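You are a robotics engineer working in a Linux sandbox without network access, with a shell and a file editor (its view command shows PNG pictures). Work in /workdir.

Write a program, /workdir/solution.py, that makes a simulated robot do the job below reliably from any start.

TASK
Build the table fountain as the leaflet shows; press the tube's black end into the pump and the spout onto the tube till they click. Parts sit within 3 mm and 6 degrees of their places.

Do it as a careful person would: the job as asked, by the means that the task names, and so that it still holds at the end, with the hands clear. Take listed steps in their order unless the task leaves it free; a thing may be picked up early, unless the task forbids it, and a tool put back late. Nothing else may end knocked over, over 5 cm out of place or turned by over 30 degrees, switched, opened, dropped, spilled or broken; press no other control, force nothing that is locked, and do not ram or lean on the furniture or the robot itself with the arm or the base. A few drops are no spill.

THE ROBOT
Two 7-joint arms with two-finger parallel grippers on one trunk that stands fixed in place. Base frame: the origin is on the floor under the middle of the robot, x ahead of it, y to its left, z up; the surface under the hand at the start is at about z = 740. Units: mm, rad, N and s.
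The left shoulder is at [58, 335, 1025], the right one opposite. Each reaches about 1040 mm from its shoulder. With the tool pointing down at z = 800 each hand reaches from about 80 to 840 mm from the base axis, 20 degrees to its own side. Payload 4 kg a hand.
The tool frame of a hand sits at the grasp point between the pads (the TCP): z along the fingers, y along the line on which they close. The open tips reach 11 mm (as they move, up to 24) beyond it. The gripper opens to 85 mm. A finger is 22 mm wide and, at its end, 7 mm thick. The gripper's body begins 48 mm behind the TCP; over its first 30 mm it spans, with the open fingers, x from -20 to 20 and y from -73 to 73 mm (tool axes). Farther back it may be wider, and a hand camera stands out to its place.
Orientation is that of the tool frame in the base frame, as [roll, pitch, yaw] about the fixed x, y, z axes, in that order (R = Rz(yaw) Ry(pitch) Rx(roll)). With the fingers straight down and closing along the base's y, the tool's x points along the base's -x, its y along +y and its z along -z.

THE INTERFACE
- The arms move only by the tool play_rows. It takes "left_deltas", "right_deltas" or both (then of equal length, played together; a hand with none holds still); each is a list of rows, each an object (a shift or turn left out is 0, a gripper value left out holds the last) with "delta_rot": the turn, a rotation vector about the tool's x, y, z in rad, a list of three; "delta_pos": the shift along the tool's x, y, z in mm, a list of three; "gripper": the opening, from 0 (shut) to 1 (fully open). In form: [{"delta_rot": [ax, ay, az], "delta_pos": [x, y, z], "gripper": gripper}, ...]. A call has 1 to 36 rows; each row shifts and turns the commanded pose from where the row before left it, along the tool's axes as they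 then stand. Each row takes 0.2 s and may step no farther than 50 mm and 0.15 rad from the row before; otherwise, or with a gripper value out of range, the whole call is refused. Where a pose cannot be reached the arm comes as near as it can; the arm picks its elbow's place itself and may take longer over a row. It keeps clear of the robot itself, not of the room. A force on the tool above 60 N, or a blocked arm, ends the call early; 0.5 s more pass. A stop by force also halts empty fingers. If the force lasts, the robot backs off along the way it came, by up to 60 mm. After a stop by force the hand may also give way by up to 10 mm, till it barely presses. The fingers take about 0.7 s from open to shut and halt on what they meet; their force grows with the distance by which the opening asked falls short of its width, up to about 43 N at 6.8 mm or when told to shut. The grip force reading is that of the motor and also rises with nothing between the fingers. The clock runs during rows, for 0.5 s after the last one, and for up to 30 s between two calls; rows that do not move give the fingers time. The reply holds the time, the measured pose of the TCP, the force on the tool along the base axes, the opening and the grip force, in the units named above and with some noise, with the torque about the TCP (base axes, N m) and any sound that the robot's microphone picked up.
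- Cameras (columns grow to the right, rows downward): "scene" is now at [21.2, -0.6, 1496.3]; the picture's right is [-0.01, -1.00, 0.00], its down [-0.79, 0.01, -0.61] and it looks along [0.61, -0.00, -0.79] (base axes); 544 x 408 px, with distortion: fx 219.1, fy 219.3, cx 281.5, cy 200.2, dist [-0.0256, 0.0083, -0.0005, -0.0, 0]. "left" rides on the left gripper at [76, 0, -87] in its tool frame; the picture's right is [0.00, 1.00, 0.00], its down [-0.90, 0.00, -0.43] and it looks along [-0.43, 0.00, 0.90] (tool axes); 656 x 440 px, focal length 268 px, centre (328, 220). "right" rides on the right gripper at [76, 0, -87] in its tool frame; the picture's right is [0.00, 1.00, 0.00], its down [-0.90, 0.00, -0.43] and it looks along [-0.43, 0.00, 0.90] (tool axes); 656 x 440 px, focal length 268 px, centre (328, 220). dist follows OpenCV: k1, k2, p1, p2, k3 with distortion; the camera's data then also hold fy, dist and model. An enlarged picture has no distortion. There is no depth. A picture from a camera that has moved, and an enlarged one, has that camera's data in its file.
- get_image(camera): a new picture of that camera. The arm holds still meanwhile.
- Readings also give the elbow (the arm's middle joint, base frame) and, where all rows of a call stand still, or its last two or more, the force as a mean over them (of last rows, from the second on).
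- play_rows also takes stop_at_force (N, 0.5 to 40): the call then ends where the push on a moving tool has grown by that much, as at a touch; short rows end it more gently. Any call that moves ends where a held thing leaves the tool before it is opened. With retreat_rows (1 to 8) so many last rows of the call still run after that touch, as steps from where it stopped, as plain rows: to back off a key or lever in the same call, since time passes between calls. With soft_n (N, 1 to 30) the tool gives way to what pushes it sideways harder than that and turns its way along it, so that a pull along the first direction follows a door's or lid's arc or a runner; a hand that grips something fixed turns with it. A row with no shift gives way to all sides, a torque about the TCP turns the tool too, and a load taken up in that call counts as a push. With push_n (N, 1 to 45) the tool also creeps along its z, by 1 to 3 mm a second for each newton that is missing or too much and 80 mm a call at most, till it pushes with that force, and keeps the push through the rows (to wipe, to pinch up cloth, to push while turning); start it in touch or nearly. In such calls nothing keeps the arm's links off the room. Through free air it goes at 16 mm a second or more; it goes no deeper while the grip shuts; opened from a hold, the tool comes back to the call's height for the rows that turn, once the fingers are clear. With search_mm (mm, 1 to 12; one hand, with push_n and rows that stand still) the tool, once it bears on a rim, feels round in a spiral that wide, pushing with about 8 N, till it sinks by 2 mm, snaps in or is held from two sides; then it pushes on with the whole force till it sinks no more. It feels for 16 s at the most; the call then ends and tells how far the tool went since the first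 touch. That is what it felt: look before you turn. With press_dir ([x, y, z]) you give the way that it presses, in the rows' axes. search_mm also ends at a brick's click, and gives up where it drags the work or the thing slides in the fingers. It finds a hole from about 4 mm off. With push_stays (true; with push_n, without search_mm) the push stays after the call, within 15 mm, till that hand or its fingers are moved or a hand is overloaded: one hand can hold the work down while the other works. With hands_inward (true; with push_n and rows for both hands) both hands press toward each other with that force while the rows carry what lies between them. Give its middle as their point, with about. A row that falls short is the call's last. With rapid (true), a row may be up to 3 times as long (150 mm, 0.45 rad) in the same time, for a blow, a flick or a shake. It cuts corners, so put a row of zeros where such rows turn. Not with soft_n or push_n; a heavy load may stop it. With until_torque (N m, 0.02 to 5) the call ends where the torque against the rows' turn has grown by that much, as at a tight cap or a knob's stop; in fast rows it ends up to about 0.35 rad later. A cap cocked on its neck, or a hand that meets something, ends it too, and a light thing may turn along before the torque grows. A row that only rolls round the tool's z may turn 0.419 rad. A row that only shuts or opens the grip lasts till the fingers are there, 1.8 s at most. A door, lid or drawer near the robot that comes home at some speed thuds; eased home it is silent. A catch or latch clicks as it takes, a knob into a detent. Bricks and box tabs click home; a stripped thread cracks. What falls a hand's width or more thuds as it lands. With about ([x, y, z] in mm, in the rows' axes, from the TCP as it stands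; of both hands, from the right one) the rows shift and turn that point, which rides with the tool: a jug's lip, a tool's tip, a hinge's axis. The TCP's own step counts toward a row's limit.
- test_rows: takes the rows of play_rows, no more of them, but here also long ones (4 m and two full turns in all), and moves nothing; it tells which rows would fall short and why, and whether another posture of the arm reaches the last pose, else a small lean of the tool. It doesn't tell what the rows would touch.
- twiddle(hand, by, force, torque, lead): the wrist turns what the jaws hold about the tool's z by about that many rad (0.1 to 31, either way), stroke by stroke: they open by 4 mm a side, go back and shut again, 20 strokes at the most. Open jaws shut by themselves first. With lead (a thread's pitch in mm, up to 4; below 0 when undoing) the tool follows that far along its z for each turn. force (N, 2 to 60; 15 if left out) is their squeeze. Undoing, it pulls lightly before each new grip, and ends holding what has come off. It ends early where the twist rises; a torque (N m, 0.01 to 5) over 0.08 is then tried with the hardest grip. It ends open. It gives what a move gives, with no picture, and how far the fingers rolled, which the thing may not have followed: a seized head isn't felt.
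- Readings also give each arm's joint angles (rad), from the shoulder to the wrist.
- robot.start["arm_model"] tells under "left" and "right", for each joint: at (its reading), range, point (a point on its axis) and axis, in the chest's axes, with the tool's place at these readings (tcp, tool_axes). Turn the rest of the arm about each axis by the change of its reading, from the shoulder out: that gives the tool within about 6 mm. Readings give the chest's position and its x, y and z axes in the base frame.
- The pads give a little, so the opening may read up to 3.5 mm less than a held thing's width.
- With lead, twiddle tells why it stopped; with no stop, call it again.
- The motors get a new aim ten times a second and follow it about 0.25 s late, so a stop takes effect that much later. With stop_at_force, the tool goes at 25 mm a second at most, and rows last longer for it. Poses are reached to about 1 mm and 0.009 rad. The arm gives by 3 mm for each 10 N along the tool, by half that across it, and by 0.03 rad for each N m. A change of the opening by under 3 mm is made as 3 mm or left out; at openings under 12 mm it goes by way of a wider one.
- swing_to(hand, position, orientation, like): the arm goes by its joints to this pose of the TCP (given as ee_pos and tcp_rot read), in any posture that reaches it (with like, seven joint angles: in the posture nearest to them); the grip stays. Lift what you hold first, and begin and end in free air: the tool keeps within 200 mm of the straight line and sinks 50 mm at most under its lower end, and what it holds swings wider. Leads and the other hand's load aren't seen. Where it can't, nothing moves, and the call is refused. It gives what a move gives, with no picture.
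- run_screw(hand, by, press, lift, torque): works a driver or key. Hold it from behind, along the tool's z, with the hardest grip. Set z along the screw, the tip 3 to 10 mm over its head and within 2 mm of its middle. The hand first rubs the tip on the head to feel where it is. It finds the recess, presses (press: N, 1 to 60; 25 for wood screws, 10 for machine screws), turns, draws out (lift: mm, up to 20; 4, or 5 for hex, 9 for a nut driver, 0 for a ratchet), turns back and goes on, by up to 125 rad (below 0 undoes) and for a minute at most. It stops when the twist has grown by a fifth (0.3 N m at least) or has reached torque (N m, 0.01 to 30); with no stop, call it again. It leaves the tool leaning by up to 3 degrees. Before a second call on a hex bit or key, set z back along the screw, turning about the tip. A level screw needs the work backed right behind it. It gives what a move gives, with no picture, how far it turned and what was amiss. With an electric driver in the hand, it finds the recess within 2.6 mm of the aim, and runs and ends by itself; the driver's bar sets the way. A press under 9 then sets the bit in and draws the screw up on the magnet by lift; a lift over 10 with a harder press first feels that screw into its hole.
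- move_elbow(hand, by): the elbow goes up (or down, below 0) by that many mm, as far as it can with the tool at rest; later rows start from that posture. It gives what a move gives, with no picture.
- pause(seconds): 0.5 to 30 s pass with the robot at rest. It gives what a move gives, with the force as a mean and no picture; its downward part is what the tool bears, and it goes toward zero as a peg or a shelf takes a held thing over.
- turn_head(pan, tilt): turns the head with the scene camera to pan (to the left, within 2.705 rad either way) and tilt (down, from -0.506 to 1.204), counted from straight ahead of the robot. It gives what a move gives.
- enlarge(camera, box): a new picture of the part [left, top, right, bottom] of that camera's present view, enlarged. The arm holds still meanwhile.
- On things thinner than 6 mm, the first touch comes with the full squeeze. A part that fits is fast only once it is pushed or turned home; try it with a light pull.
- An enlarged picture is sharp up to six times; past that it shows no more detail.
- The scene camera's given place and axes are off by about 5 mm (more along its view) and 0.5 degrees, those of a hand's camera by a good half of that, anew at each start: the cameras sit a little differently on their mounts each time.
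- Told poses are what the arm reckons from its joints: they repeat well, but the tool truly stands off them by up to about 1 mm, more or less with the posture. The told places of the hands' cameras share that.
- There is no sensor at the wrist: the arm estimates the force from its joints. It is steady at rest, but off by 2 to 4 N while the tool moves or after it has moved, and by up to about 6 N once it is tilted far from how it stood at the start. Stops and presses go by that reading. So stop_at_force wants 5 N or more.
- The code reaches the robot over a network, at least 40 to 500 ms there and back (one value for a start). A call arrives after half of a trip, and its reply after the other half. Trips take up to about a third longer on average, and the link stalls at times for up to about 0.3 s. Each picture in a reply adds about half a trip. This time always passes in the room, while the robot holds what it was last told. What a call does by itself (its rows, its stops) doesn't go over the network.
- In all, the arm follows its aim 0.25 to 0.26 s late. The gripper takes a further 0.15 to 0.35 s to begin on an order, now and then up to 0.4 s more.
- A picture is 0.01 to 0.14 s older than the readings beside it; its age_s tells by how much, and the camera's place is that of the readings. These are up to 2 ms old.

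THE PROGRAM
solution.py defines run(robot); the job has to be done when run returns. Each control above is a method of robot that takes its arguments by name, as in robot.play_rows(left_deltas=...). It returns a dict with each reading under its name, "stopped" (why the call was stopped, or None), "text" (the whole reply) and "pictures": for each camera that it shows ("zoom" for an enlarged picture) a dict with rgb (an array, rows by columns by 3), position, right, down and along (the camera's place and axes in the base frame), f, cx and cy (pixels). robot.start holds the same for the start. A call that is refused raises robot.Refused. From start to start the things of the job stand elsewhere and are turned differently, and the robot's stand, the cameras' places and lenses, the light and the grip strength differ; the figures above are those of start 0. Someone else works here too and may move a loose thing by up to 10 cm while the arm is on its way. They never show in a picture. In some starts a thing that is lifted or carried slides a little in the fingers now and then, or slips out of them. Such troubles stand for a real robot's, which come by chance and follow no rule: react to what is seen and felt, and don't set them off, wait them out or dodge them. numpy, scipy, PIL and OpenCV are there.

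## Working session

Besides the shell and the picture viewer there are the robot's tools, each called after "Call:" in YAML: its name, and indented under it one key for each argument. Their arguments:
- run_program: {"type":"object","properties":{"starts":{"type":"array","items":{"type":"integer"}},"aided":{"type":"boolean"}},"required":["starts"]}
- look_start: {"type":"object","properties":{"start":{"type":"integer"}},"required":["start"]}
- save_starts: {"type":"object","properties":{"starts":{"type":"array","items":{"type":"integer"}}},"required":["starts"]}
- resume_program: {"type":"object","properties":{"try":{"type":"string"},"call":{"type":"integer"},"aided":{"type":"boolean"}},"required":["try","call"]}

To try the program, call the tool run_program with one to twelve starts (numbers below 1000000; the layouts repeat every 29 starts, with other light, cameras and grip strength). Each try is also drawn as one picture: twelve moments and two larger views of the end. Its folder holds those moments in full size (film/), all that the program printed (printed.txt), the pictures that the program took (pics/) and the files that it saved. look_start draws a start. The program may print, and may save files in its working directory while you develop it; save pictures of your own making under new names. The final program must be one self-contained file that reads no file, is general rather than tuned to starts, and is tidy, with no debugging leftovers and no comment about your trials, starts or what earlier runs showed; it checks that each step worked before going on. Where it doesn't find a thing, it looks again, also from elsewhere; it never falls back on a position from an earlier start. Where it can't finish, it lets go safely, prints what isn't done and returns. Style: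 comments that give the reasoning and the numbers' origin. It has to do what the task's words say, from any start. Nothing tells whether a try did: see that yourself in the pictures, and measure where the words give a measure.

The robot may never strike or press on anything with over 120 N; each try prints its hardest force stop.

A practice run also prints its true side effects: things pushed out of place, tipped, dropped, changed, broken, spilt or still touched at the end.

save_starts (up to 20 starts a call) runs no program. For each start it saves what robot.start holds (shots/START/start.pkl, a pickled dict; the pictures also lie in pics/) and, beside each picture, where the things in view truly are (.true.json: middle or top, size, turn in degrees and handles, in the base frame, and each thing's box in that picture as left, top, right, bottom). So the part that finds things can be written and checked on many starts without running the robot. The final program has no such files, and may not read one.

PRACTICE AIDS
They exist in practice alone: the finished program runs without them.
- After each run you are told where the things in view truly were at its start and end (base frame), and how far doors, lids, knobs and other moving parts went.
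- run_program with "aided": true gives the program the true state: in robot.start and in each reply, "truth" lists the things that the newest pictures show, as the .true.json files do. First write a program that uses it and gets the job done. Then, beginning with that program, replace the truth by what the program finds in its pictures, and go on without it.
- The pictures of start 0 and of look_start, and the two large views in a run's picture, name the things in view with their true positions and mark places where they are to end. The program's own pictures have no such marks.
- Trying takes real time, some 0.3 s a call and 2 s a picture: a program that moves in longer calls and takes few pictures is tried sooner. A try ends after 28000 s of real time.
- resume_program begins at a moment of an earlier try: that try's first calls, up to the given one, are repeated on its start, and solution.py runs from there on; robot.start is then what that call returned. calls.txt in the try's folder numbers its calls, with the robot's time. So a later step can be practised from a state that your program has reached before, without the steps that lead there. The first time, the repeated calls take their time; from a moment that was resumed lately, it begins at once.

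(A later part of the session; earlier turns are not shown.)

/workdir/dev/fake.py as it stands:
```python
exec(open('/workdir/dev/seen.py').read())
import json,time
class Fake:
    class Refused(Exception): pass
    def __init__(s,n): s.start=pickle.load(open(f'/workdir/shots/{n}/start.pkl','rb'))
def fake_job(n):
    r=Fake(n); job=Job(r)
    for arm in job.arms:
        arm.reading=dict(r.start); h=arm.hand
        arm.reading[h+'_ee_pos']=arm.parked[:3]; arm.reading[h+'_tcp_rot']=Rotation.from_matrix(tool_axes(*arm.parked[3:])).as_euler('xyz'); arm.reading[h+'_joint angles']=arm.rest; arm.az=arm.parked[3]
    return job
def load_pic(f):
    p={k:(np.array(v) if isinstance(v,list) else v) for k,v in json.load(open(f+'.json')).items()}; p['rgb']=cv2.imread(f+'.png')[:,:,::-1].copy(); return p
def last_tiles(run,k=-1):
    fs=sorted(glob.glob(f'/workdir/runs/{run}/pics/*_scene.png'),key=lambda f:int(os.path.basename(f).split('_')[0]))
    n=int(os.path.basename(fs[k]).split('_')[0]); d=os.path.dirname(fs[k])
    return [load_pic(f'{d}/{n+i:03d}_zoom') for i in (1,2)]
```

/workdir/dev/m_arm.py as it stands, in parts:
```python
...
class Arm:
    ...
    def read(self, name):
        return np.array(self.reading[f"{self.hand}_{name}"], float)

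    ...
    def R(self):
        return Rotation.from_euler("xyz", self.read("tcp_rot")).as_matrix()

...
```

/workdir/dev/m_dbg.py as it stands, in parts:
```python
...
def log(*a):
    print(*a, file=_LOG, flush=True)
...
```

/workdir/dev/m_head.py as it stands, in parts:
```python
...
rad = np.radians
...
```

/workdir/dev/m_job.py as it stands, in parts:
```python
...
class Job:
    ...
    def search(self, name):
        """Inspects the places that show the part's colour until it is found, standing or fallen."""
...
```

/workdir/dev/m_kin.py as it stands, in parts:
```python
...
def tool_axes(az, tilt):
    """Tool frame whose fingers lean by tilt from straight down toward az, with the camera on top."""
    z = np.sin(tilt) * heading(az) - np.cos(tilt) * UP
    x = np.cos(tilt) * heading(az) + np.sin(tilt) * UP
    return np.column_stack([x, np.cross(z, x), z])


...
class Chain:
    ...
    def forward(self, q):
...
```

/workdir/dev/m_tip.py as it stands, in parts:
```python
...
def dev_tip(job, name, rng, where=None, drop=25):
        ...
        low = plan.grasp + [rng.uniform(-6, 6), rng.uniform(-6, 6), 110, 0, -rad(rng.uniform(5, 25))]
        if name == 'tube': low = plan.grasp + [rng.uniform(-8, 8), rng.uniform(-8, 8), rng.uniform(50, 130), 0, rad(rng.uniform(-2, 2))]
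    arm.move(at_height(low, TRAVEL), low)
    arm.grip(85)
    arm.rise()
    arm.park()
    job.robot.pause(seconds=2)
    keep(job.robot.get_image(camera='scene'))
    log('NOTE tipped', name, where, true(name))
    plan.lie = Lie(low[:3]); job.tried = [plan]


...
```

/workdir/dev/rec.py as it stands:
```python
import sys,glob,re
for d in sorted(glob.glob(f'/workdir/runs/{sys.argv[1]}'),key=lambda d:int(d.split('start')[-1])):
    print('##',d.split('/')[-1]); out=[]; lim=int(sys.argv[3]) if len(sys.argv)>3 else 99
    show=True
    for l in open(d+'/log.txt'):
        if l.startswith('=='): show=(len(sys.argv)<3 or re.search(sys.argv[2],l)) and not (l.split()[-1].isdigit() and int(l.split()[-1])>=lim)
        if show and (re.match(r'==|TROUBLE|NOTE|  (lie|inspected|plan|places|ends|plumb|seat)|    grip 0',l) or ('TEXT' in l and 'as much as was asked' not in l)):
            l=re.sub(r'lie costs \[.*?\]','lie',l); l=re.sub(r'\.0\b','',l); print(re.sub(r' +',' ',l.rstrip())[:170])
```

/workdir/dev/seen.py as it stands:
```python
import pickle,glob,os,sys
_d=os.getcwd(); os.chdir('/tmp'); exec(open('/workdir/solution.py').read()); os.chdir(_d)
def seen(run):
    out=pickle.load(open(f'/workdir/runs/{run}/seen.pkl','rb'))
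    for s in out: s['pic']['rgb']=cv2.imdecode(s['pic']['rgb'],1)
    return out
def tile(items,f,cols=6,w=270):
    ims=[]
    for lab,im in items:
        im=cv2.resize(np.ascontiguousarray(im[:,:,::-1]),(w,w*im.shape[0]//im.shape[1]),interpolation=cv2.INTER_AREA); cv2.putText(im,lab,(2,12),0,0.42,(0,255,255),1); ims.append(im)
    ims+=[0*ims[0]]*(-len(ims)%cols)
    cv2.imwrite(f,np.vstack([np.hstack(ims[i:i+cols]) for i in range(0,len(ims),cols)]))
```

Call:
run_program:
  starts: [1,8,9,10,13,18]
  aided: true

```text
start 1: the program ran to its end; ended at 913 s after 422 calls; force stops 0; side effects: none; picture: runs/017_start1/film.png
truly, at the start (base frame, mm): cordless fountain pump middle [574.0, 361.0, 761.0], turned 140.0 degrees; pump cover middle [642.0, 253.0, 774.0], turned 64.0 degrees; large fountain dish middle [549.0, -258.0, 753.0], turned -52.0 degrees; middle fountain dish middle [724.0, -156.0, 753.0], turned -95.0 degrees; brown glazed bead middle [480.0, 309.0, 752.0], turned -123.0 degrees; small fountain dish middle [750.0, 220.0, 753.0], turned -90.0 degrees; blue glazed bead middle [418.0, 146.0, 752.0], turned 39.0 degrees; brass riser tube middle [765.0, 328.0, 847.0], turned 109.0 degrees; bud spout middle [420.0, 48.0, 758.0], turned 64.0 degrees; middle mould piece middle [570.0, -408.0, 779.0], turned 80.0 degrees; fountain basin middle [630.0, 70.0, 765.0], turned -90.0 degrees; keyed mould end middle [530.0, -502.0, 779.0], turned -80.0 degrees; tube block middle [765.0, 328.0, 757.0], turned -71.0 degrees; socketed mould end middle [650.0, -495.0, 779.0], turned -102.0 degrees
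truly, at the end (base frame, mm): cordless fountain pump middle [630.0, 70.0, 770.0], turned 111.0 degrees; pump cover middle [630.0, 71.0, 783.0], turned 66.0 degrees; large fountain dish middle [629.0, 71.0, 830.0], turned 9.0 degrees; middle fountain dish middle [631.0, 70.0, 880.0], turned -88.0 degrees; brown glazed bead middle [432.0, 176.0, 756.0], turned 71.0 degrees; small fountain dish middle [750.0, 220.0, 753.0], turned -90.0 degrees; blue glazed bead middle [418.0, 145.0, 752.0], turned 40.0 degrees; brass riser tube middle [630.0, 70.0, 880.0], turned 59.0 degrees; bud spout middle [420.0, 48.0, 758.0], turned 64.0 degrees; keyed mould end middle [530.0, -502.0, 779.0], turned -80.0 degrees; middle mould piece middle [570.0, -408.0, 779.0], turned 80.0 degrees; slip funnel middle [525.0, -625.0, 769.0], turned -90.0 degrees; socketed mould end middle [650.0, -495.0, 779.0], turned -102.0 degrees; slip funnel middle [525.0, -671.0, 769.0], turned -90.0 degrees; slip funnel middle [525.0, -717.0, 769.0], turned -90.0 degrees
truly, parts that move: door lever turns from 0 (shut) to 40 (open) degrees: -0 at the start, -0 to -0 on the way, -0 at the end
brown bead: it does not stand where it seemed to
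brown bead: it does not stand where it seemed to
brown bead: it does not stand where it seemed to
brown bead: it does not stand where it seemed to
brown bead: it does not stand where it seemed to
brown bead: it does not stand where it seemed to
brown bead: it does not stand where it seemed to
brown bead: it does not stand where it seemed to

start 8: the program ran to its end; ended at 1074 s after 575 calls; force stops 0; side effects: none; picture: runs/017_start8/film.png
truly, at the start (base frame, mm): cordless fountain pump middle [455.0, -75.0, 761.0], turned -170.0 degrees; pump cover middle [562.0, 305.0, 774.0], turned -171.0 degrees; large fountain dish middle [549.0, -265.0, 753.0], turned 47.0 degrees; white glazed bead middle [814.0, 289.0, 752.0], turned -72.0 degrees; middle fountain dish middle [735.0, -155.0, 753.0], turned -90.0 degrees; brown glazed bead middle [366.0, 196.0, 752.0], turned -7.0 degrees; small fountain dish middle [697.0, 190.0, 753.0], turned -87.0 degrees; blue glazed bead middle [737.0, 422.0, 752.0], turned 154.0 degrees; brass riser tube middle [735.0, 281.0, 847.0], turned 93.0 degrees; bud spout middle [770.0, -261.0, 758.0], turned -101.0 degrees; middle mould piece middle [570.0, -458.0, 779.0], turned 80.0 degrees; fountain basin middle [630.0, 20.0, 765.0], turned -90.0 degrees; keyed mould end middle [530.0, -551.0, 779.0], turned -80.0 degrees; socketed mould end middle [650.0, -545.0, 779.0], turned -102.0 degrees
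truly, at the end (base frame, mm): pump cover middle [631.0, 19.0, 783.0], turned -154.0 degrees; large fountain dish middle [631.0, 20.0, 830.0], turned 71.0 degrees; white glazed bead middle [630.0, 20.0, 855.0], turned -137.0 degrees; middle fountain dish middle [630.0, 20.0, 880.0], turned -112.0 degrees; brown glazed bead middle [631.0, 20.0, 905.0], turned -24.0 degrees; small fountain dish middle [631.0, 20.0, 930.0], turned -97.0 degrees; blue glazed bead middle [631.0, 20.0, 955.0], turned -36.0 degrees; bud spout middle [631.0, 20.0, 988.0], turned -55.0 degrees; keyed mould end middle [530.0, -551.0, 779.0], turned -80.0 degrees; middle mould piece middle [570.0, -458.0, 779.0], turned 80.0 degrees; slip funnel middle [525.0, -675.0, 769.0], turned -90.0 degrees; socketed mould end middle [650.0, -545.0, 779.0], turned -102.0 degrees; slip funnel middle [525.0, -721.0, 769.0], turned -90.0 degrees
truly, parts that move: door lever turns from 0 (shut) to 40 (open) degrees: -0 at the start, -0 to -0 on the way, -0 at the end
middle dish: stopped in row 4 (right hand): the held thing left the tool; the commanded pose is now the measured one
small dish: the grip is not as wide as the part

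start 9: the program ran to its end; ended at 816 s after 488 calls; force stops 0; side effects: none; picture: runs/017_start9/film.png
truly, at the start (base frame, mm): cordless fountain pump middle [466.0, 238.0, 761.0], turned 88.0 degrees; pump cover middle [586.0, 196.0, 774.0], turned -84.0 degrees; large fountain dish middle [527.0, -316.0, 753.0], turned 16.0 degrees; white glazed bead middle [701.0, 338.0, 752.0], turned -125.0 degrees; middle fountain dish middle [720.0, -234.0, 753.0], turned 107.0 degrees; brown glazed bead middle [592.0, 308.0, 752.0], turned 155.0 degrees; small fountain dish middle [858.0, 265.0, 753.0], turned -166.0 degrees; blue glazed bead middle [438.0, 324.0, 752.0], turned 153.0 degrees; brass riser tube middle [710.0, 235.0, 847.0], turned 90.0 degrees; bud spout middle [398.0, 19.0, 758.0], turned 147.0 degrees; fountain basin middle [630.0, -30.0, 765.0], turned -90.0 degrees; tube block middle [710.0, 235.0, 757.0], turned -90.0 degrees; middle mould piece middle [570.0, -508.0, 779.0], turned 80.0 degrees; keyed mould end middle [531.0, -601.0, 779.0], turned -80.0 degrees
truly, at the end (base frame, mm): cordless fountain pump middle [630.0, -31.0, 770.0], turned 97.0 degrees; pump cover middle [630.0, -32.0, 783.0], turned -133.0 degrees; large fountain dish middle [630.0, -30.0, 830.0], turned 55.0 degrees; white glazed bead middle [631.0, -30.0, 855.0], turned -92.0 degrees; middle fountain dish middle [630.0, -31.0, 880.0], turned 132.0 degrees; brown glazed bead middle [631.0, -31.0, 905.0], turned 131.0 degrees; small fountain dish middle [630.0, -31.0, 930.0], turned -179.0 degrees; blue glazed bead middle [630.0, -31.0, 955.0], turned 43.0 degrees; brass riser tube middle [630.0, -31.0, 880.0], turned 68.0 degrees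; bud spout middle [630.0, -31.0, 988.0], turned -162.0 degrees; middle mould piece middle [570.0, -508.0, 779.0], turned 80.0 degrees; keyed mould end middle [531.0, -601.0, 779.0], turned -80.0 degrees; socketed mould end middle [650.0, -595.0, 779.0], turned -102.0 degrees; slip funnel middle [525.0, -725.0, 769.0], turned -90.0 degrees
truly, parts that move: door lever turns from 0 (shut) to 40 (open) degrees: -0 at the start, -0 to -0 on the way, -0 at the end

start 10: the program ran to its end; ended at 1268 s after 631 calls; force stops 0; side effects: none; picture: runs/017_start10/film.png
truly, at the start (base frame, mm): cordless fountain pump middle [452.0, 381.0, 761.0], turned -114.0 degrees; pump cover middle [550.0, 277.0, 774.0], turned 88.0 degrees; large fountain dish middle [490.0, -300.0, 753.0], turned 120.0 degrees; white glazed bead middle [442.0, 172.0, 752.0], turned 147.0 degrees; middle fountain dish middle [719.0, -186.0, 753.0], turned -96.0 degrees; brown glazed bead middle [760.0, 339.0, 752.0], turned -77.0 degrees; small fountain dish middle [750.0, 170.0, 753.0], turned -90.0 degrees; blue glazed bead middle [588.0, 404.0, 752.0], turned 162.0 degrees; brass riser tube middle [646.0, 219.0, 847.0], turned 118.0 degrees; bud spout middle [394.0, -122.0, 758.0], turned -79.0 degrees; tube block middle [646.0, 219.0, 757.0], turned -62.0 degrees; fountain basin middle [630.0, 20.0, 765.0], turned -90.0 degrees
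truly, at the end (base frame, mm): cordless fountain pump middle [631.0, 20.0, 770.0], turned 61.0 degrees; pump cover middle [632.0, 20.0, 783.0], turned 143.0 degrees; large fountain dish middle [632.0, 20.0, 830.0], turned 165.0 degrees; white glazed bead middle [632.0, 20.0, 855.0], turned 116.0 degrees; middle fountain dish middle [632.0, 20.0, 880.0], turned -82.0 degrees; brown glazed bead middle [632.0, 20.0, 905.0], turned -174.0 degrees; small fountain dish middle [632.0, 20.0, 930.0], turned -90.0 degrees; blue glazed bead middle [632.0, 20.0, 955.0], turned 156.0 degrees; brass riser tube middle [631.0, 20.0, 880.0], turned 106.0 degrees; bud spout middle [631.0, 20.0, 988.0], turned 136.0 degrees; keyed mould end middle [530.0, -551.0, 779.0], turned -80.0 degrees; middle mould piece middle [570.0, -458.0, 779.0], turned 80.0 degrees; slip funnel middle [525.0, -675.0, 769.0], turned -90.0 degrees; socketed mould end middle [650.0, -545.0, 779.0], turned -102.0 degrees; slip funnel middle [525.0, -721.0, 769.0], turned -90.0 degrees
truly, parts that move: door lever turns from 0 (shut) to 40 (open) degrees: -0 at the start, -0 to -0 on the way, -0 at the end
pump: stopped in row 3 (left hand): the held thing left the tool; the commanded pose is now the measured one
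white bead: the grip is not as wide as the part
spout: it is not seen in the hand

start 13: the program ran to its end; ended at 1086 s after 520 calls; force stops 0; side effects: none; picture: runs/017_start13/film.png
truly, at the start (base frame, mm): cordless fountain pump middle [388.0, 321.0, 761.0], turned -24.0 degrees; pump cover middle [589.0, 182.0, 774.0], turned 10.0 degrees; large fountain dish middle [579.0, -268.0, 753.0], turned -89.0 degrees; white glazed bead middle [337.0, 97.0, 752.0], turned 46.0 degrees; middle fountain dish middle [725.0, -216.0, 753.0], turned -88.0 degrees; brown glazed bead middle [445.0, 202.0, 752.0], turned 166.0 degrees; small fountain dish middle [725.0, 129.0, 753.0], turned -85.0 degrees; blue glazed bead middle [584.0, 275.0, 752.0], turned -149.0 degrees; brass riser tube middle [708.0, 231.0, 847.0], turned 96.0 degrees; bud spout middle [401.0, -144.0, 758.0], turned 13.0 degrees; tube block middle [708.0, 231.0, 757.0], turned -84.0 degrees; fountain basin middle [630.0, -30.0, 765.0], turned -90.0 degrees
truly, at the end (base frame, mm): cordless fountain pump middle [631.0, -30.0, 770.0], turned -123.0 degrees; pump cover middle [631.0, -31.0, 783.0], turned 15.0 degrees; large fountain dish middle [630.0, -29.0, 830.0], turned -51.0 degrees; white glazed bead middle [630.0, -30.0, 855.0], turned 92.0 degrees; middle fountain dish middle [630.0, -29.0, 880.0], turned -87.0 degrees; brown glazed bead middle [630.0, -30.0, 905.0], turned -175.0 degrees; small fountain dish middle [630.0, -30.0, 930.0], turned -57.0 degrees; blue glazed bead middle [630.0, -30.0, 955.0], turned -154.0 degrees; brass riser tube middle [631.0, -30.0, 880.0], turned 72.0 degrees; bud spout middle [631.0, -30.0, 988.0], turned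 -51.0 degrees; middle mould piece middle [570.0, -508.0, 779.0], turned 80.0 degrees; keyed mould end middle [531.0, -601.0, 779.0], turned -80.0 degrees; socketed mould end middle [650.0, -595.0, 779.0], turned -102.0 degrees; slip funnel middle [525.0, -725.0, 769.0], turned -90.0 degrees

start 18: the program ran to its end; ended at 1237 s after 637 calls; force stops 0; side effects: none; picture: runs/017_start18/film.png
truly, at the start (base frame, mm): cordless fountain pump middle [703.0, 334.0, 761.0], turned -129.0 degrees; pump cover middle [849.0, 189.0, 774.0], turned 93.0 degrees; large fountain dish middle [528.0, -292.0, 753.0], turned -83.0 degrees; white glazed bead middle [568.0, 184.0, 752.0], turned -79.0 degrees; middle fountain dish middle [708.0, -319.0, 753.0], turned -85.0 degrees; brown glazed bead middle [776.0, 314.0, 752.0], turned 34.0 degrees; small fountain dish middle [768.0, 89.0, 753.0], turned -89.0 degrees; blue glazed bead middle [503.0, 118.0, 752.0], turned 166.0 degrees; brass riser tube middle [682.0, 189.0, 847.0], turned 54.0 degrees; bud spout middle [523.0, -53.0, 758.0], turned -78.0 degrees; tube block middle [682.0, 189.0, 757.0], turned -126.0 degrees; fountain basin middle [680.0, -80.0, 765.0], turned -90.0 degrees
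truly, at the end (base frame, mm): cordless fountain pump middle [681.0, -80.0, 770.0], turned -163.0 degrees; pump cover middle [681.0, -80.0, 783.0], turned 94.0 degrees; large fountain dish middle [680.0, -80.0, 830.0], turned -57.0 degrees; white glazed bead middle [681.0, -80.0, 855.0], turned 13.0 degrees; middle fountain dish middle [680.0, -79.0, 880.0], turned -30.0 degrees; brown glazed bead middle [681.0, -80.0, 905.0], turned 166.0 degrees; small fountain dish middle [681.0, -80.0, 930.0], turned -147.0 degrees; blue glazed bead middle [313.0, 150.0, 756.0], turned 153.0 degrees; brass riser tube middle [681.0, -80.0, 880.0], turned 37.0 degrees; bud spout middle [523.0, -53.0, 758.0], turned -78.0 degrees; middle mould piece middle [620.0, -558.0, 779.0], turned 80.0 degrees; keyed mould end middle [581.0, -651.0, 779.0], turned -80.0 degrees
truly, parts that move: door lever turns from 0 (shut) to 40 (open) degrees: -0 at the start, -0 to -0 on the way, -0 at the end
white bead: the right arm fell short
small dish: the grip is not as wide as the part
blue bead: it does not stand where it seemed to
blue bead: it does not stand where it seemed to
blue bead: it does not stand where it seemed to
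blue bead: it does not stand where it seemed to
blue bead: it does not stand where it seemed to
blue bead: it does not stand where it seemed to
blue bead: it does not stand where it seemed to
blue bead: it does not stand where it seemed to
```

```bash
cd /workdir; grep -h "NOTE tipped" runs/017_*/log.txt | sed 's/NOTE tipped //; s/ drop TRUE.*tilt//' | sort | uniq -c | tr '\n' ';'; echo; python3 dev/rec.py '017_start1' '== brown' 2 | cut -c1-150; python3 dev/rec.py '017_start18' '== (blue|white|small)' 2 | cut -c1-200; python3 dev/rec.py '017_start8' '== small' 2 | cut -c1-150; python3 dev/rec.py '017_start10' '== (white|spout)' 3 | cut -c1-150
```

```text
      2 blue bead 0;      1 blue bead 122;      1 blue bead 180;      1 brown bead 0;      1 brown bead 122;      2 brown bead 180;      2 brown bead 90;      6 cover 0;      5 large dish 0;      6 middle dish 0;      3 small dish 0;      2 spout 0;      2 spout 107;      2 white bead 0;      1 white bead 122;      1 white bead 180;
## 017_start1
== brown bead 0
 places [[429, 176]] TRUE [432, 176] z [733, 780] tilt 122
 lie 3 share 0.97 lean 0 az 2 off 2.6 mid [432.8 175.15 754.6 ]
 inspected [429.12 176.12 740. ] TRUE [432, 176] z [733, 780] tilt 122
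 plan left az -113 tilt 45 end [622. 73. 921.] [-25. 45.] slack 20 clear 17 cost 3.9
TROUBLE it does not stand where it seemed to TRUE [432, 176] z [733, 780] tilt 122
== brown bead 1
 places [[429, 176]] TRUE [432, 176] z [733, 780] tilt 122
 lie 3 share 1.00 lean 0 az 3 off 2 mid [432.78 175.08 754.02]
 inspected [429.12 176.12 740. ] TRUE [432, 176] z [733, 780] tilt 122
 plan left az -113 tilt 45 end [622. 73. 921.] [-25. 45.] slack 20 clear 17 cost 4.4
TROUBLE it does not stand where it seemed to TRUE [432, 176] z [733, 780] tilt 122
## 017_start18
== white bead 0
 places [[533, 241], [732, -2], [962, 287], [636, -712]] TRUE [533, 237] z [733, 780] tilt 122
 lie 3 share 1.00 lean 88 az 218 off 1.5 mid [533.38 236.6 757.51]
 inspected [533.22 240.96 740. ] TRUE [533, 237] z [733, 780] tilt 122
 plan left az -142 tilt -36 end [394. -92. 763.] [-52. 52.] slack 24 clear 30 cost 2.1
 grip 0 33.2 30.2 F [-0.5 -1.4 3.2]
NOTE shifted
== white bead 1
 places [[402, -105], [732, -2], [636, -712]] TRUE [402, -105] z [740, 771] tilt 90
 lie 3 share 0.99 lean 90 az 188 off 3 mid [ 401.79 -105.39 759.03]
 inspected [ 402.12 -105.31 740. ] TRUE [402, -105] z [740, 771] tilt 90
 plan right az 188 tilt -28 end [ 486. -223. 761.] [-26. 62.] slack 24 clear 30 cost 1.4
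 grip 0 32.8 29.5 F [1.1 1.1 0.8]
 TEXT ["right hand out of reach, approached as far as the arm can: row 5 (row 5: the arm would meet the robot's body; short by 17 mm and 0 rad)"]
 grip 0 32.8 29.8 F [ 1.6 -0.2 1.1]
TROUBLE the right arm fell short TRUE [402, -105] z [740, 771] tilt 90
== small dish 0
 places [[729, 96]] TRUE [753, 97] z [740, 766] tilt 0
 lie 3 share 0.93 lean -0 az 15 off -4 mid [755.24 97.03 749.04]
 inspected [728.75 96.32 740. ] TRUE [753, 97] z [740, 766] tilt 0
 plan left az -59 tilt 40 end [671. -74. 954.] [-34. 40.] slack 20 clear 30 cost 3.1
 grip 0 0 22.1 F [-0.8 1.1 3.5]
TROUBLE the grip is not as wide as the part TRUE [774, 125] z [740, 766] tilt 0
== small dish 1
 places [[771, 146]] TRUE [797, 150] z [740, 766] tilt 0
 lie 3 share 0.99 lean -0 az 7 off -2.7 mid [798.71 149.62 750.41]
 inspected [770.77 146.35 740. ] TRUE [797, 150] z [740, 766] tilt 0
 plan left az 6 tilt 40 end [671. -74. 954.] [-34. 40.] slack 20 clear 27 cost 2.9
 grip 0 26 29.6 F [-0.4 0.3 5.2]
 seat 0.1 TRUE [671, -15] z [1006, 1032] tilt 0
== blue bead 0
 places [[311, 153], [887, -21]] TRUE [313, 150] z [737, 776] tilt 122
 lie 3 share 0.99 lean -0 az 10 off 3.6 mid [311.92 150.75 755.67]
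 inspected [311.03 152.61 740. ] TRUE [313, 150] z [737, 776] tilt 122
 plan right az 62 tilt 35 end [672. -82. 972.] [22. 35.] slack 20 clear 30 cost 1.8
TROUBLE it does not stand where it seemed to TRUE [313, 150] z [737, 776] tilt 122
== blue bead 1
 places [[311, 153], [887, -21]] TRUE [313, 150] z [737, 776] tilt 122
 lie 3 share 0.99 lean 0 az 1 off 5.7 mid [312.9 150.67 757.74]
 inspected [310.83 152.54 740. ] TRUE [313, 150] z [737, 776] tilt 122
 plan left az 34 tilt 35 end [672. -74. 972.] [-34. 35.] slack 20 clear 30 cost 2.2
TROUBLE it does not stand where it seemed to TRUE [313, 150] z [737, 776] tilt 122
## 017_start8
== small dish 0
 places [[678, 186]] TRUE [700, 192] z [740, 766] tilt 0
 lie 3 share 0.93 lean 1 az -15 off -2 mid [702.17 193.71 751.13]
 inspected [678.12 185.5 740. ] TRUE [700, 192] z [740, 766] tilt 0
 plan left az -22 tilt 40 end [623. 25. 954.] [-29. 40.] slack 20 clear 18 cost 3.2
 grip 0 0 23.1 F [0.1 0.9 2. ]
TROUBLE the grip is not as wide as the part TRUE [659, 199] z [740, 766] tilt 0
== small dish 1
 places [[608, 197]] TRUE [627, 205] z [740, 766] tilt 0
 lie 3 share 0.92 lean 0 az -4 off -1.8 mid [629.29 205.45 751.18]
 inspected [608.45 197.05 740. ] TRUE [627, 205] z [740, 766] tilt 0
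 plan left az -13 tilt 40 end [623. 25. 954.] [-29. 40.] slack 20 clear 22 cost 2.6
 grip 0 26.4 30.8 F [ 0. -0.8 0.6]
 seat 1.2 TRUE [616, 81] z [1006, 1033] tilt 1
## 017_start10
== white bead 0
 places [[441, 170]] TRUE [442, 172] z [740, 764] tilt 0
 lie 3 share 1.00 lean 0 az -2 off 2.4 mid [442.63 171.74 754.48]
 inspected [441.18 169.9 740. ] TRUE [442, 172] z [740, 764] tilt 0
 plan left az 27 tilt 52 end [619. 21. 869.] [-4. 52.] slack 20 clear 30 cost 2.2
 TEXT ["left hand out of reach, approached as far as the arm can: row 1 (row 1: the arm would meet the robot's body; short by 8 mm and 0 rad)"]
 grip 0 0 21.1 F [1.3 0.2 1.9]
 TEXT ["left hand out of reach, approached as far as the arm can: row 1 (row 1: the arm would meet the robot's body; short by 35 mm and 0.017 rad)"]
TROUBLE the grip is not as wide as the part TRUE [442, 172] z [740, 764] tilt 0
== white bead 1
 places [[441, 170]] TRUE [442, 172] z [740, 764] tilt 0
 lie 3 share 1.00 lean 0 az -2 off 2.5 mid [442.75 171.81 754.6 ]
 inspected [441.1 169.88 740. ] TRUE [442, 172] z [740, 764] tilt 0
 plan right az 63 tilt 52 end [620. 15. 869.] [32. 52.] slack 20 clear 30 cost 2.3
 grip 0 32.9 26.9 F [0.6 1. 0.3]
 seat 0.1 TRUE [564, 30] z [1005, 1030] tilt 0
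== spout 0
 places [[357, -52], [865, -119]] TRUE [356, -51] z [740, 777] tilt 0
 lie 3 share 1.00 lean -0 az -9 off 0.5 mid [355.53 -50.95 759.12]
 inspected [357.04 -52.22 740. ] TRUE [356, -51] z [740, 777] tilt 0
 plan left az -52 tilt 35 end [623. 24. 999.] [-29. 35.] slack 20 clear 30 cost 1.6
 grip 0 31.3 26.8 F [ 0.1 -1. 1.9]
 seat 4.1 TRUE [621, 75] z [1006, 1044] tilt 1
NOTE not seated
 grip 0 31.3 26.6 F [ 0.3 -0.6 0.4]
TROUBLE it is not seen in the hand TRUE [617, 81] z [1005, 1061] tilt 51
== spout 1
 places [[349, -33], [865, -119]] TRUE [345, -30] z [730, 778] tilt 107
 lie 3 share 1.00 lean 107 az 132 off -0.7 mid [345.05 -29.59 752.59]
 inspected [348.82 -32.76 740. ] TRUE [345, -30] z [730, 778] tilt 107
 plan right az 132 tilt -33 end [ 484. -191. 761.] [-22. 62.] slack 24 clear 30 cost 2.6
 grip 0 30.1 27 F [ 0.7 -0.7 -0.9]
NOTE shifted
== spout 2
 places [[493, -192], [865, -119]] TRUE [491, -194] z [740, 777] tilt 0
 lie 3 share 1.00 lean -0 az 5 off 0.5 mid [ 490.98 -193.33 759.01]
 inspected [ 492.67 -192.33 740. ] TRUE [491, -194] z [740, 777] tilt 0
 plan right az 38 tilt 35 end [623. 16. 999.] [32. 35.] slack 20 clear 30 cost 1.8
 grip 0 30.4 26.5 F [ 1.4 -0.5 0.4]
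 seat -6.7 TRUE [577, 38] z [1006, 1043] tilt 0
 TEXT ['heard: snap']
```

```bash
cd /workdir; for f in runs/01[257]_*/log.txt; do awk '/^== spout/{f=1} f&&/^  seat/{printf "%s ", $2}' $f; done; echo; awk '/^== spout 0/{f=1} /^== spout 1/{f=0} f' runs/017_start10/log.txt | grep -A60 "grip 0" | sed 's/  */ /g; s/ q \[.*//' | cut -c1-150 | head -36;  awk '/^== small dish 0/{f=1} /^== small dish 1/{f=0} f' runs/017_start8/log.txt | grep -A6 "plan" | sed 's/  */ /g; s/ q \[.*//' | cut -c1-150
```

```text
2.4 1.6 1.7 1.6 1.3 1.2 1.9 1.2 1.3 1.0 -3.3 -3.6 -1.8 4.1 -6.7 -6.5 -2.2 -4.9 
 grip 0 31.3 26.8 F [ 0.1 -1. 1.9]
 sight#83 spout score 0.82 share 1.00 [355.96 -51.06 777. ] dz 0.3 TRUE [356.0, -51.0] z [740.0, 777.0] tilt 0
 held change [0.35 0.33 0. ] tcp [351.2 -45.2 769.8]
 l go [ 351.2 -45.2 1080. ] [-52. 36.] err [ 0.5 -0.6 0.4] F [ 0.8 -1.2 0.5] w 31.3 t 1067.3
 l go [ 572.6 1.4 1035.9] [-29. 35.] err [-0.3 0.1 -0.4] F [2.1 0. 1.7] w 31.3 t 1069.9
 sight#84 tube score 0.84 share 0.94 [629.94 21.13 981. ] dz -0.6 TRUE [630.0, 21.0] z [779.0, 981.0] tilt 0
 l go [ 614.9 78.5 1035.9] [-29. 35.] err [0.1 0.4 0.7] F [ 0.6 -1.3 0.3] w 31.3 t 1072.2
 sight#85 tube score 0.88 share 0.97 [630.16 21.07 981. ] dz -0.4 TRUE [630.0, 21.0] z [779.0, 981.0] tilt 0
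 mouth [630.07 21.09 980.89] 0.3203654634965175 TRUE [630.0, 21.0] z [779.0, 981.0] tilt 0
 sight#86 spout score 0.73 share 1.00 [ 621.38 74.86 1043.68] dz -7.1 TRUE [621.0, 75.0] z [1006.0, 1044.0] tilt 1
 held change [-0.35 -0.64 -7.06] tcp [ 615. 78.9 1036.6]
 l go [ 623.9 25.1 1029.8] [-29. 35.] err [-0.4 -0.2 -0.2] F [ 0.9 -0.7 1.6] w 31.3 t 1075.0
 lean [0.06 0.55]
 TEXT ["stopped in row 4 (left hand): the force on the tool changed by as much as was asked; the commanded pose now lies on the row's line, as far alo
 l go [623.9 25.1 991.9] [-29. 35.] err [ 0.3 -0.1 18.1] F [ 0. -1. 2.5] w 31.3 t 1077.3
 seat 4.1 TRUE [621.0, 75.0] z [1006.0, 1044.0] tilt 1
 l go [ 624.2 25. 1008. ] [-29. 36.] err [-0.7 -0.1 2.1] F [0.3 0. 4.4] w 31.3 t 1078.5
 l go [ 623.5 24.9 1008.1] [-29. 35.] err [ 0.3 -0.5 1.7] F [0.4 0.4 6.9] w 31.3 t 1079.7
 l go [ 623.8 24.4 1007.8] [-29. 36.] err [0.7 0.1 2. ] F [ 0.2 -0.3 9.2] w 31.3 t 1080.8
 l go [ 624.5 24.5 1007.8] [-29. 36.] err [-0.5 0. 1.9] F [ 0.5 -0.4 11.2] w 31.3 t 1081.9
 l go [ 624. 24.5 1007.7] [-29. 36.] err [-0.3 -0.4 1.6] F [ 0.7 0. 12.4] w 31.3 t 1083.0
 l go [ 623.7 24.1 1007.3] [-29. 36.] err [-0.8 0.3 -2.1] F [ 0.6 -0.4 10.7] w 31.3 t 1084.2
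 l go [ 622.9 24.4 1003.2] [-29. 36.] err [-0.1 -0.3 -0.1] F [ 0.4 -0.4 10.9] w 31.3 t 1085.3
 l go [ 622.8 24.1 1001.1] [-29. 36.] err [ 0.4 -0.3 0.7] F [ 0.2 -0.1 11.9] w 31.3 t 1086.4
 l go [623.2 23.8 999.8] [-29. 36.] err [0.2 0.7 0.3] F [-0.5 -0.3 12.7] w 31.3 t 1087.5
 l go [623.4 24.5 998.1] [-29. 36.] err [ 0.4 -0.6 1.9] F [-1.2 0.2 14.3] w 31.3 t 1088.6
 l go [623.8 23.9 998. ] [-29. 36.] err [-0.3 0.2 1.9] F [-1.1 0.5 16.1] w 31.3 t 1089.8
 l go [623.5 24.1 997.9] [-29. 36.] err [ 0. -0.5 1.9] F [-1.3 0.8 18.8] w 31.3 t 1090.9
 l go [623.5 23.6 997.8] [-29. 36.] err [ 0.3 -0.1 2. ] F [-1.5 0.9 20.9] w 31.3 t 1092.0
 l go [623.8 23.5 997.8] [-29. 36.] err [ 0.4 -0.8 1.7] F [-1.5 1.3 22.1] w 31.3 t 1093.2
 l go [624.2 22.7 997.5] [-29. 37.] err [-0.4 0. 1.2] F [-1.7 1.4 23.8] w 31.3 t 1094.2
 l go [ 623.8 22.7 1026.7] [-29. 37.] err [ -0.9 2.7 -18.8] F [1.2 0.1 1.8] w 31.3 t 1095.3
NOTE not seated
 l go [ 622.9 25.4 1029.8] [-28. 35.] err [ 0.4 0. -0. ] F [ 0.9 -0.7 0.6] w 31.3 t 1096.5
 l go [ 571.7 1.6 1042.9] [-29. 35.] err [-0.3 -0.5 0.2] F [ 1.3 -0.2 1.2] w 31.3 t 1098.0
 sight#87 tube score 0.82 share 0.93 [634.7 18.72 981. ] dz -0.6 TRUE [633.0, 19.0] z [779.0, 982.0] tilt 1
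 plan left az -22 tilt 40 end [623. 25. 954.] [-29. 40.] slack 20 clear 18 cost 3.2
 l go [693.8 197.1 826.7] [-22. 40.] err [-0.8 0.9 0.4] F [0.3 0.3 1.8] w 48.0 t 742.5
 sight#60 small dish score 0.99 share 0.99 [689.42 194.27 766. ] dz 0.1 TRUE [659.0, 199.0] z [740.0, 766.0] tilt 0
 l go [681.1 197.7 826.7] [-22. 40.] err [ 0.4 -0.8 0.3] F [ 1.9 0.7 -0.8] w 48.0 t 743.9
 l go [681.1 197.7 776.7] [-22. 40.] err [ 0. 0. -0.3] F [0.1 0.8 2. ] w 48.0 t 746.6
 grip 0 0.0 23.1 F [0.1 0.9 2. ]
 grip 48 48.0 0.0 F [0.1 0.8 2. ]
```

```bash
cd /workdir; cat > /tmp/b.py <<'EOF'
exec(open('/workdir/dev/fake.py').read())
import re
job=fake_job(0); ok=[];bad=[]
for f in glob.glob('/workdir/runs/01[0-7]_*/log.txt'):
    flag=False
    for l in open(f):
        if "robot's body" in l: flag=True
        m=re.match(r"\s+([lr]) go \[(.*?)\] \[(.*?)\] err \[(.*?)\].* q \[(.*?)\]",l)
        if m:
            v=[np.array(m.group(i).split(),float) for i in (2,3,4,5)]
            p=v[0]+v[2]; R=tool_axes(*rad(v[1])); arm=job.arms[m.group(1)=='r']
            pts=arm.chain.forward(v[3])[2]
            w=p-R[:,2]*np.linalg.norm(arm.chain.tcp-arm.chain.points[5])
            (bad if flag else ok).append((np.hypot(*w[:2]),f.split('/')[-2],m.group(1),w.round(),pts[3].round(),v[0],v[1]))
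            flag=False
print(np.linalg.norm(arm.chain.tcp-arm.chain.points[5]))
for b in bad: print('BAD',*b)
for o in sorted(ok,key=lambda o:o[0])[:14]: print('ok',*o)
EOF
python3 /tmp/b.py
```

```text
309.50008077543373
BAD 221.33604774831232 017_start10 l [ 214.   56. 1000.] [  22.  -25. 1248.] [431.8 167.1 766.4] [27. 52.]
BAD 222.45521750195195 017_start10 l [215.  56. 990.] [  19.  -45. 1211.] [432.1 167.4 766.4] [27. 52.]
BAD 222.50598735107792 017_start10 l [215.  57. 990.] [  19.  -45. 1211.] [ 432.5  167.3 1080. ] [27. 52.]
BAD 263.0210747381134 017_start18 r [ 242. -103.  989.] [ 25.  29. 807.] [ 485.7 -222.9  791. ] [-26.  62.]
BAD 259.2788545311056 017_start13 l [229. 121. 999.] [ 23. -48. 844.] [434.1 199.1 767.8] [21. 45.]
ok 60.44313922711091 017_start8 r [  54.  -27. 1300.] [ 130. -293. 1438.] [ 257.4   54.8 1080. ] [22. 45.]
ok 60.489239277531944 017_start8 r [ 54. -27. 987.] [ 226.  -19. 1255.] [257.4  55.  767.8] [22. 45.]
ok 61.20345799039307 017_start8 r [  55.  -27. 1037.] [ 243.  -59. 1290.] [257.4  55.  817.8] [22. 45.]
ok 61.624866796708645 017_start8 r [  56.  -26. 1036.] [ 243.  -59. 1290.] [257.4  55.4 817.8] [22. 45.]
ok 117.9019793838777 017_start13 l [116.  21. 936.] [ 308.   28. 1181.] [388.6  -3.  791. ] [-5. 62.]
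ok 117.97808948690843 017_start13 l [116.  20. 906.] [ 317.   18. 1141.] [388.6  -3.  751. ] [-5. 62.]
ok 118.60336226207434 017_start13 l [ 117.   20. 1226.] [ 237.  245. 1397.] [ 388.6   -2.7 1080. ] [-5. 62.]
ok 132.82911941335766 014_start15 r [ 125.  -46. 1375.] [-145. -200. 1369.] [ 170.1   20.8 1080. ] [56. 15.]
ok 133.1645521844296 014_start15 l [124.  47. 937.] [ 382.   69. 1101.] [397.9  51.8 791.4] [ 1. 62.]
ok 133.37848874877596 014_start15 r [ 125.  -47. 1268.] [-157. -160. 1343.] [170.1  20.8 969.4] [56. 15.]
ok 133.43643637408422 014_start15 l [ 125.   48. 1226.] [ 214.  293. 1415.] [ 399.8   50.1 1080. ] [ 1. 62.]
ok 133.9541939559078 014_start15 r [ 107.  -80. 1377.] [-107. -305. 1410.] [ 154.  -14. 1080.] [55. 15.]
ok 134.09619149632752 014_start15 r [ 108.  -80. 1268.] [ -64. -289. 1425.] [154.  -14.  969.4] [55. 15.]
ok 134.36354139681333 014_start15 l [126.  46. 910.] [ 382.   69. 1101.] [397.9  51.8 751.4] [ 1. 62.]
```

```bash
cd /workdir; cat > dev/press.py <<'EOF'
import glob,re,sys
for f in sorted(glob.glob(f'/workdir/runs/{sys.argv[1]}/log.txt')):
    cur='';out=None;g='';tilt=''
    for l in open(f):
        if l.startswith('=='):
            cur=l[3:].strip()
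        if not cur.startswith(sys.argv[2]): continue
        if l.startswith('    grip 0'): g=l.split()[2:4]
        if l.startswith('  held'): dz=re.search(r'\[(.*?)\]',l).group(1).split()[2]
        if l.startswith('  plan'): tilt=re.search(r'tilt (\S+)',l).group(1)
        if l.startswith('  seat'): out=[]; s=l.split()[1]; z0=None; continue
        if out is not None:
            m=re.match(r"\s+[lr] go \[(.*?)\] \[.*?\] err \[(.*?)\] F \[(.*?)\]",l)
            if m:
                z=float(m.group(1).split()[2])+float(m.group(2).split()[2]); z0=z0 or z
                out.append(f"{z-z0:.1f}/{float(m.group(3).split()[2]):.0f}")
            elif 'snap' in l: out.append('SNAP')
            elif 'TEXT' not in l: print(f.split('/')[-2],g,tilt,'dz',dz,'seat',s,' '.join(out)); out=None
EOF
python3 dev/press.py '01[0-7]_*' spout | cut -c1-210; cat > /tmp/v.py <<'EOF'
exec(open('/workdir/dev/seen.py').read())
S=seen('017_start10'); tile([(f"{i} {S[i]['name']}",S[i]['pic']['rgb']) for i in (82,83,85,86,87,88,89)],'/tmp/a.png',cols=4,w=380)
EOF
python3 /tmp/v.py
```

```text
010_start0 ['31.2', '42.3'] 35 dz 29.54 seat 2.3 0.0/4 -0.3/4 -0.5/6 -0.4/9 -0.6/11 -0.7/11 -1.2/12 SNAP -1.8/17 -1.6/1
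010_start5 ['30.8', '30.4'] 20 dz 29.47 seat 1.6 0.0/3 0.0/5 -0.1/7 -0.2/9 -0.2/11 -0.3/13 -0.5/15 SNAP -1.3/16 -1.2/1
011_start0 ['31.2', '42.5'] 35 dz 29.03 seat 1.5 0.0/4 -0.1/5 -0.2/7 -0.3/10 -0.4/12 -0.6/13 -0.6/15 -0.7/16 SNAP -1.6/18 -1.4/2
011_start2 ['31.2', '27.8'] 35 dz 29.19 seat 1.1 0.0/4 -0.1/7 -0.2/10 -0.2/12 -0.3/14 -0.4/16 SNAP -1.2/16 -1.0/4
011_start3 ['31.3', '38.7'] 35 dz 29.36 seat 1.8 0.0/6 -0.1/8 -0.2/10 -0.3/10 -0.4/12 -0.5/14 -0.3/16 SNAP -1.6/17 -1.0/2
011_start4 ['30.9', '40.6'] 35 dz 29.97 seat 1.7 0.0/5 -0.1/8 -0.2/10 -0.3/13 -0.4/16 -0.6/18 SNAP -1.6/18 -1.2/2
011_start8 ['30.4', '30.4'] 35 dz 29.41 seat 3.6 0.0/-3
012_start1 ['30.8', '31.8'] 35 dz 29.39 seat 2.4 0.0/4 -0.1/6 -0.2/8 -0.2/10 -0.1/12 -0.2/14 SNAP -1.2/16 -0.9/2
012_start11 ['31.3', '39.2'] 20 dz 29.93 seat 1.6 0.0/2 0.0/5 -0.1/8 -0.1/10 -0.3/12 SNAP -1.3/14 -1.0/2
012_start12 ['31.2', '25.6'] 35 dz 29.67 seat 1.7 0.0/3 0.0/6 -0.1/8 -0.2/9 -0.2/11 -0.6/13 -0.7/14 -0.8/16 SNAP -1.5/18 -1.6/2
012_start13 ['30.0', '39.0'] 20 dz 29.91 seat 1.6 0.0/2 -0.1/5 -0.2/8 -0.2/11 -0.2/13 -0.3/15 SNAP -1.2/16 -1.6/2
012_start14 ['30.3', '35.9'] 35 dz 29.67 seat 1.3 0.0/4 -0.1/6 -0.2/8 -0.1/10 -0.2/12 -0.4/14 -0.6/14 SNAP -1.4/16 -1.0/1
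012_start15 ['31.0', '44.8'] 35 dz 28.83 seat 1.2 0.0/3 -0.1/6 -0.2/8 -0.2/10 -0.3/12 -0.3/14 -0.5/16 SNAP -1.5/17 -1.2/2
012_start6 ['30.7', '28.0'] 35 dz 29.03 seat 1.9 0.0/3 -0.1/5 -0.2/7 -0.1/10 -0.2/11 -0.2/12 -0.3/13 -0.5/16 SNAP -1.6/18 -1.2/2
012_start7 ['30.8', '38.5'] 35 dz 29.16 seat 1.2 0.0/2 0.2/4 -0.0/6 0.0/8 -0.1/10 -0.4/12 SNAP -1.1/13 -1.0/-1 -0.9/0 -0.6/0
012_start8 ['30.4', '30.6'] 35 dz 29.56 seat 1.3 0.0/3 0.0/4 -0.1/5 -0.2/7 -0.3/11 -0.6/13 -0.7/14 SNAP -1.4/14 -1.2/1
012_start9 ['30.4', '23.5'] 35 dz 28.71 seat 1.0 0.0/5 -0.1/6 -0.2/9 -0.3/13 -0.4/14 -0.4/14 -0.8/17 SNAP -1.8/18 -1.8/0
015_start12 ['30.8', '26.1'] 35 dz -4.58 seat -3.3 0.0/3 0.2/5 0.1/6 0.1/8 -0.0/10 -0.2/13 -0.3/15 -0.5/17 -0.8/18 SNAP -2.3/19 -2.0/3
015_start3 ['31.3', '38.4'] 35 dz -5. seat -3.6 0.0/3 -0.1/5 -0.2/6 -0.3/9 -0.3/10 -0.4/12 -0.7/14 SNAP -1.6/15 -1.4/2
015_start5 ['31.2', '30.9'] 35 dz -3.38 seat -1.8 0.0/1 -0.1/3 -0.4/5 -0.5/7 -0.6/9 -0.5/11 -0.6/13 SNAP -1.8/13 -1.3/-0
017_start10 ['31.3', '26.8'] 35 dz -7.06 seat 4.1 0.0/4 -0.3/7 -0.3/9 -0.4/11 -0.8/12 -4.9/11 -7.0/11 -8.3/12 -10.0/13 -10.1/14 -10.2/16 -10.3/19 -10.3/21 -10.6/22 -11.4/24 -2.2/2
017_start10 ['30.4', '26.5'] 35 dz -8.61 seat -6.7 0.0/4 -0.1/6 -0.3/7 -0.5/8 -0.7/10 -0.8/11 -0.9/13 SNAP -1.9/16 -1.7/2 -1.5/1
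017_start13 ['30.8', '38.5'] 35 dz -7.7 seat -6.5 0.0/2 -0.1/4 -0.2/6 -0.3/8 -0.4/10 -0.4/13 -0.5/14 SNAP -1.4/15 -1.2/1
017_start8 ['31.2', '31.1'] 35 dz -3.8 seat -2.2 0.0/0 -0.1/-0 -0.2/5 -0.2/6 -0.3/8 -0.4/11 SNAP -1.3/13 -1.1/-0
017_start9 ['30.8', '23.8'] 35 dz -5.82 seat -4.9 0.0/5 -0.1/7 -0.2/9 -0.2/10 -0.3/13 -0.3/15 -0.4/17 -0.5/18 -1.1/19 SNAP -4.2/19 -0.8/2
```

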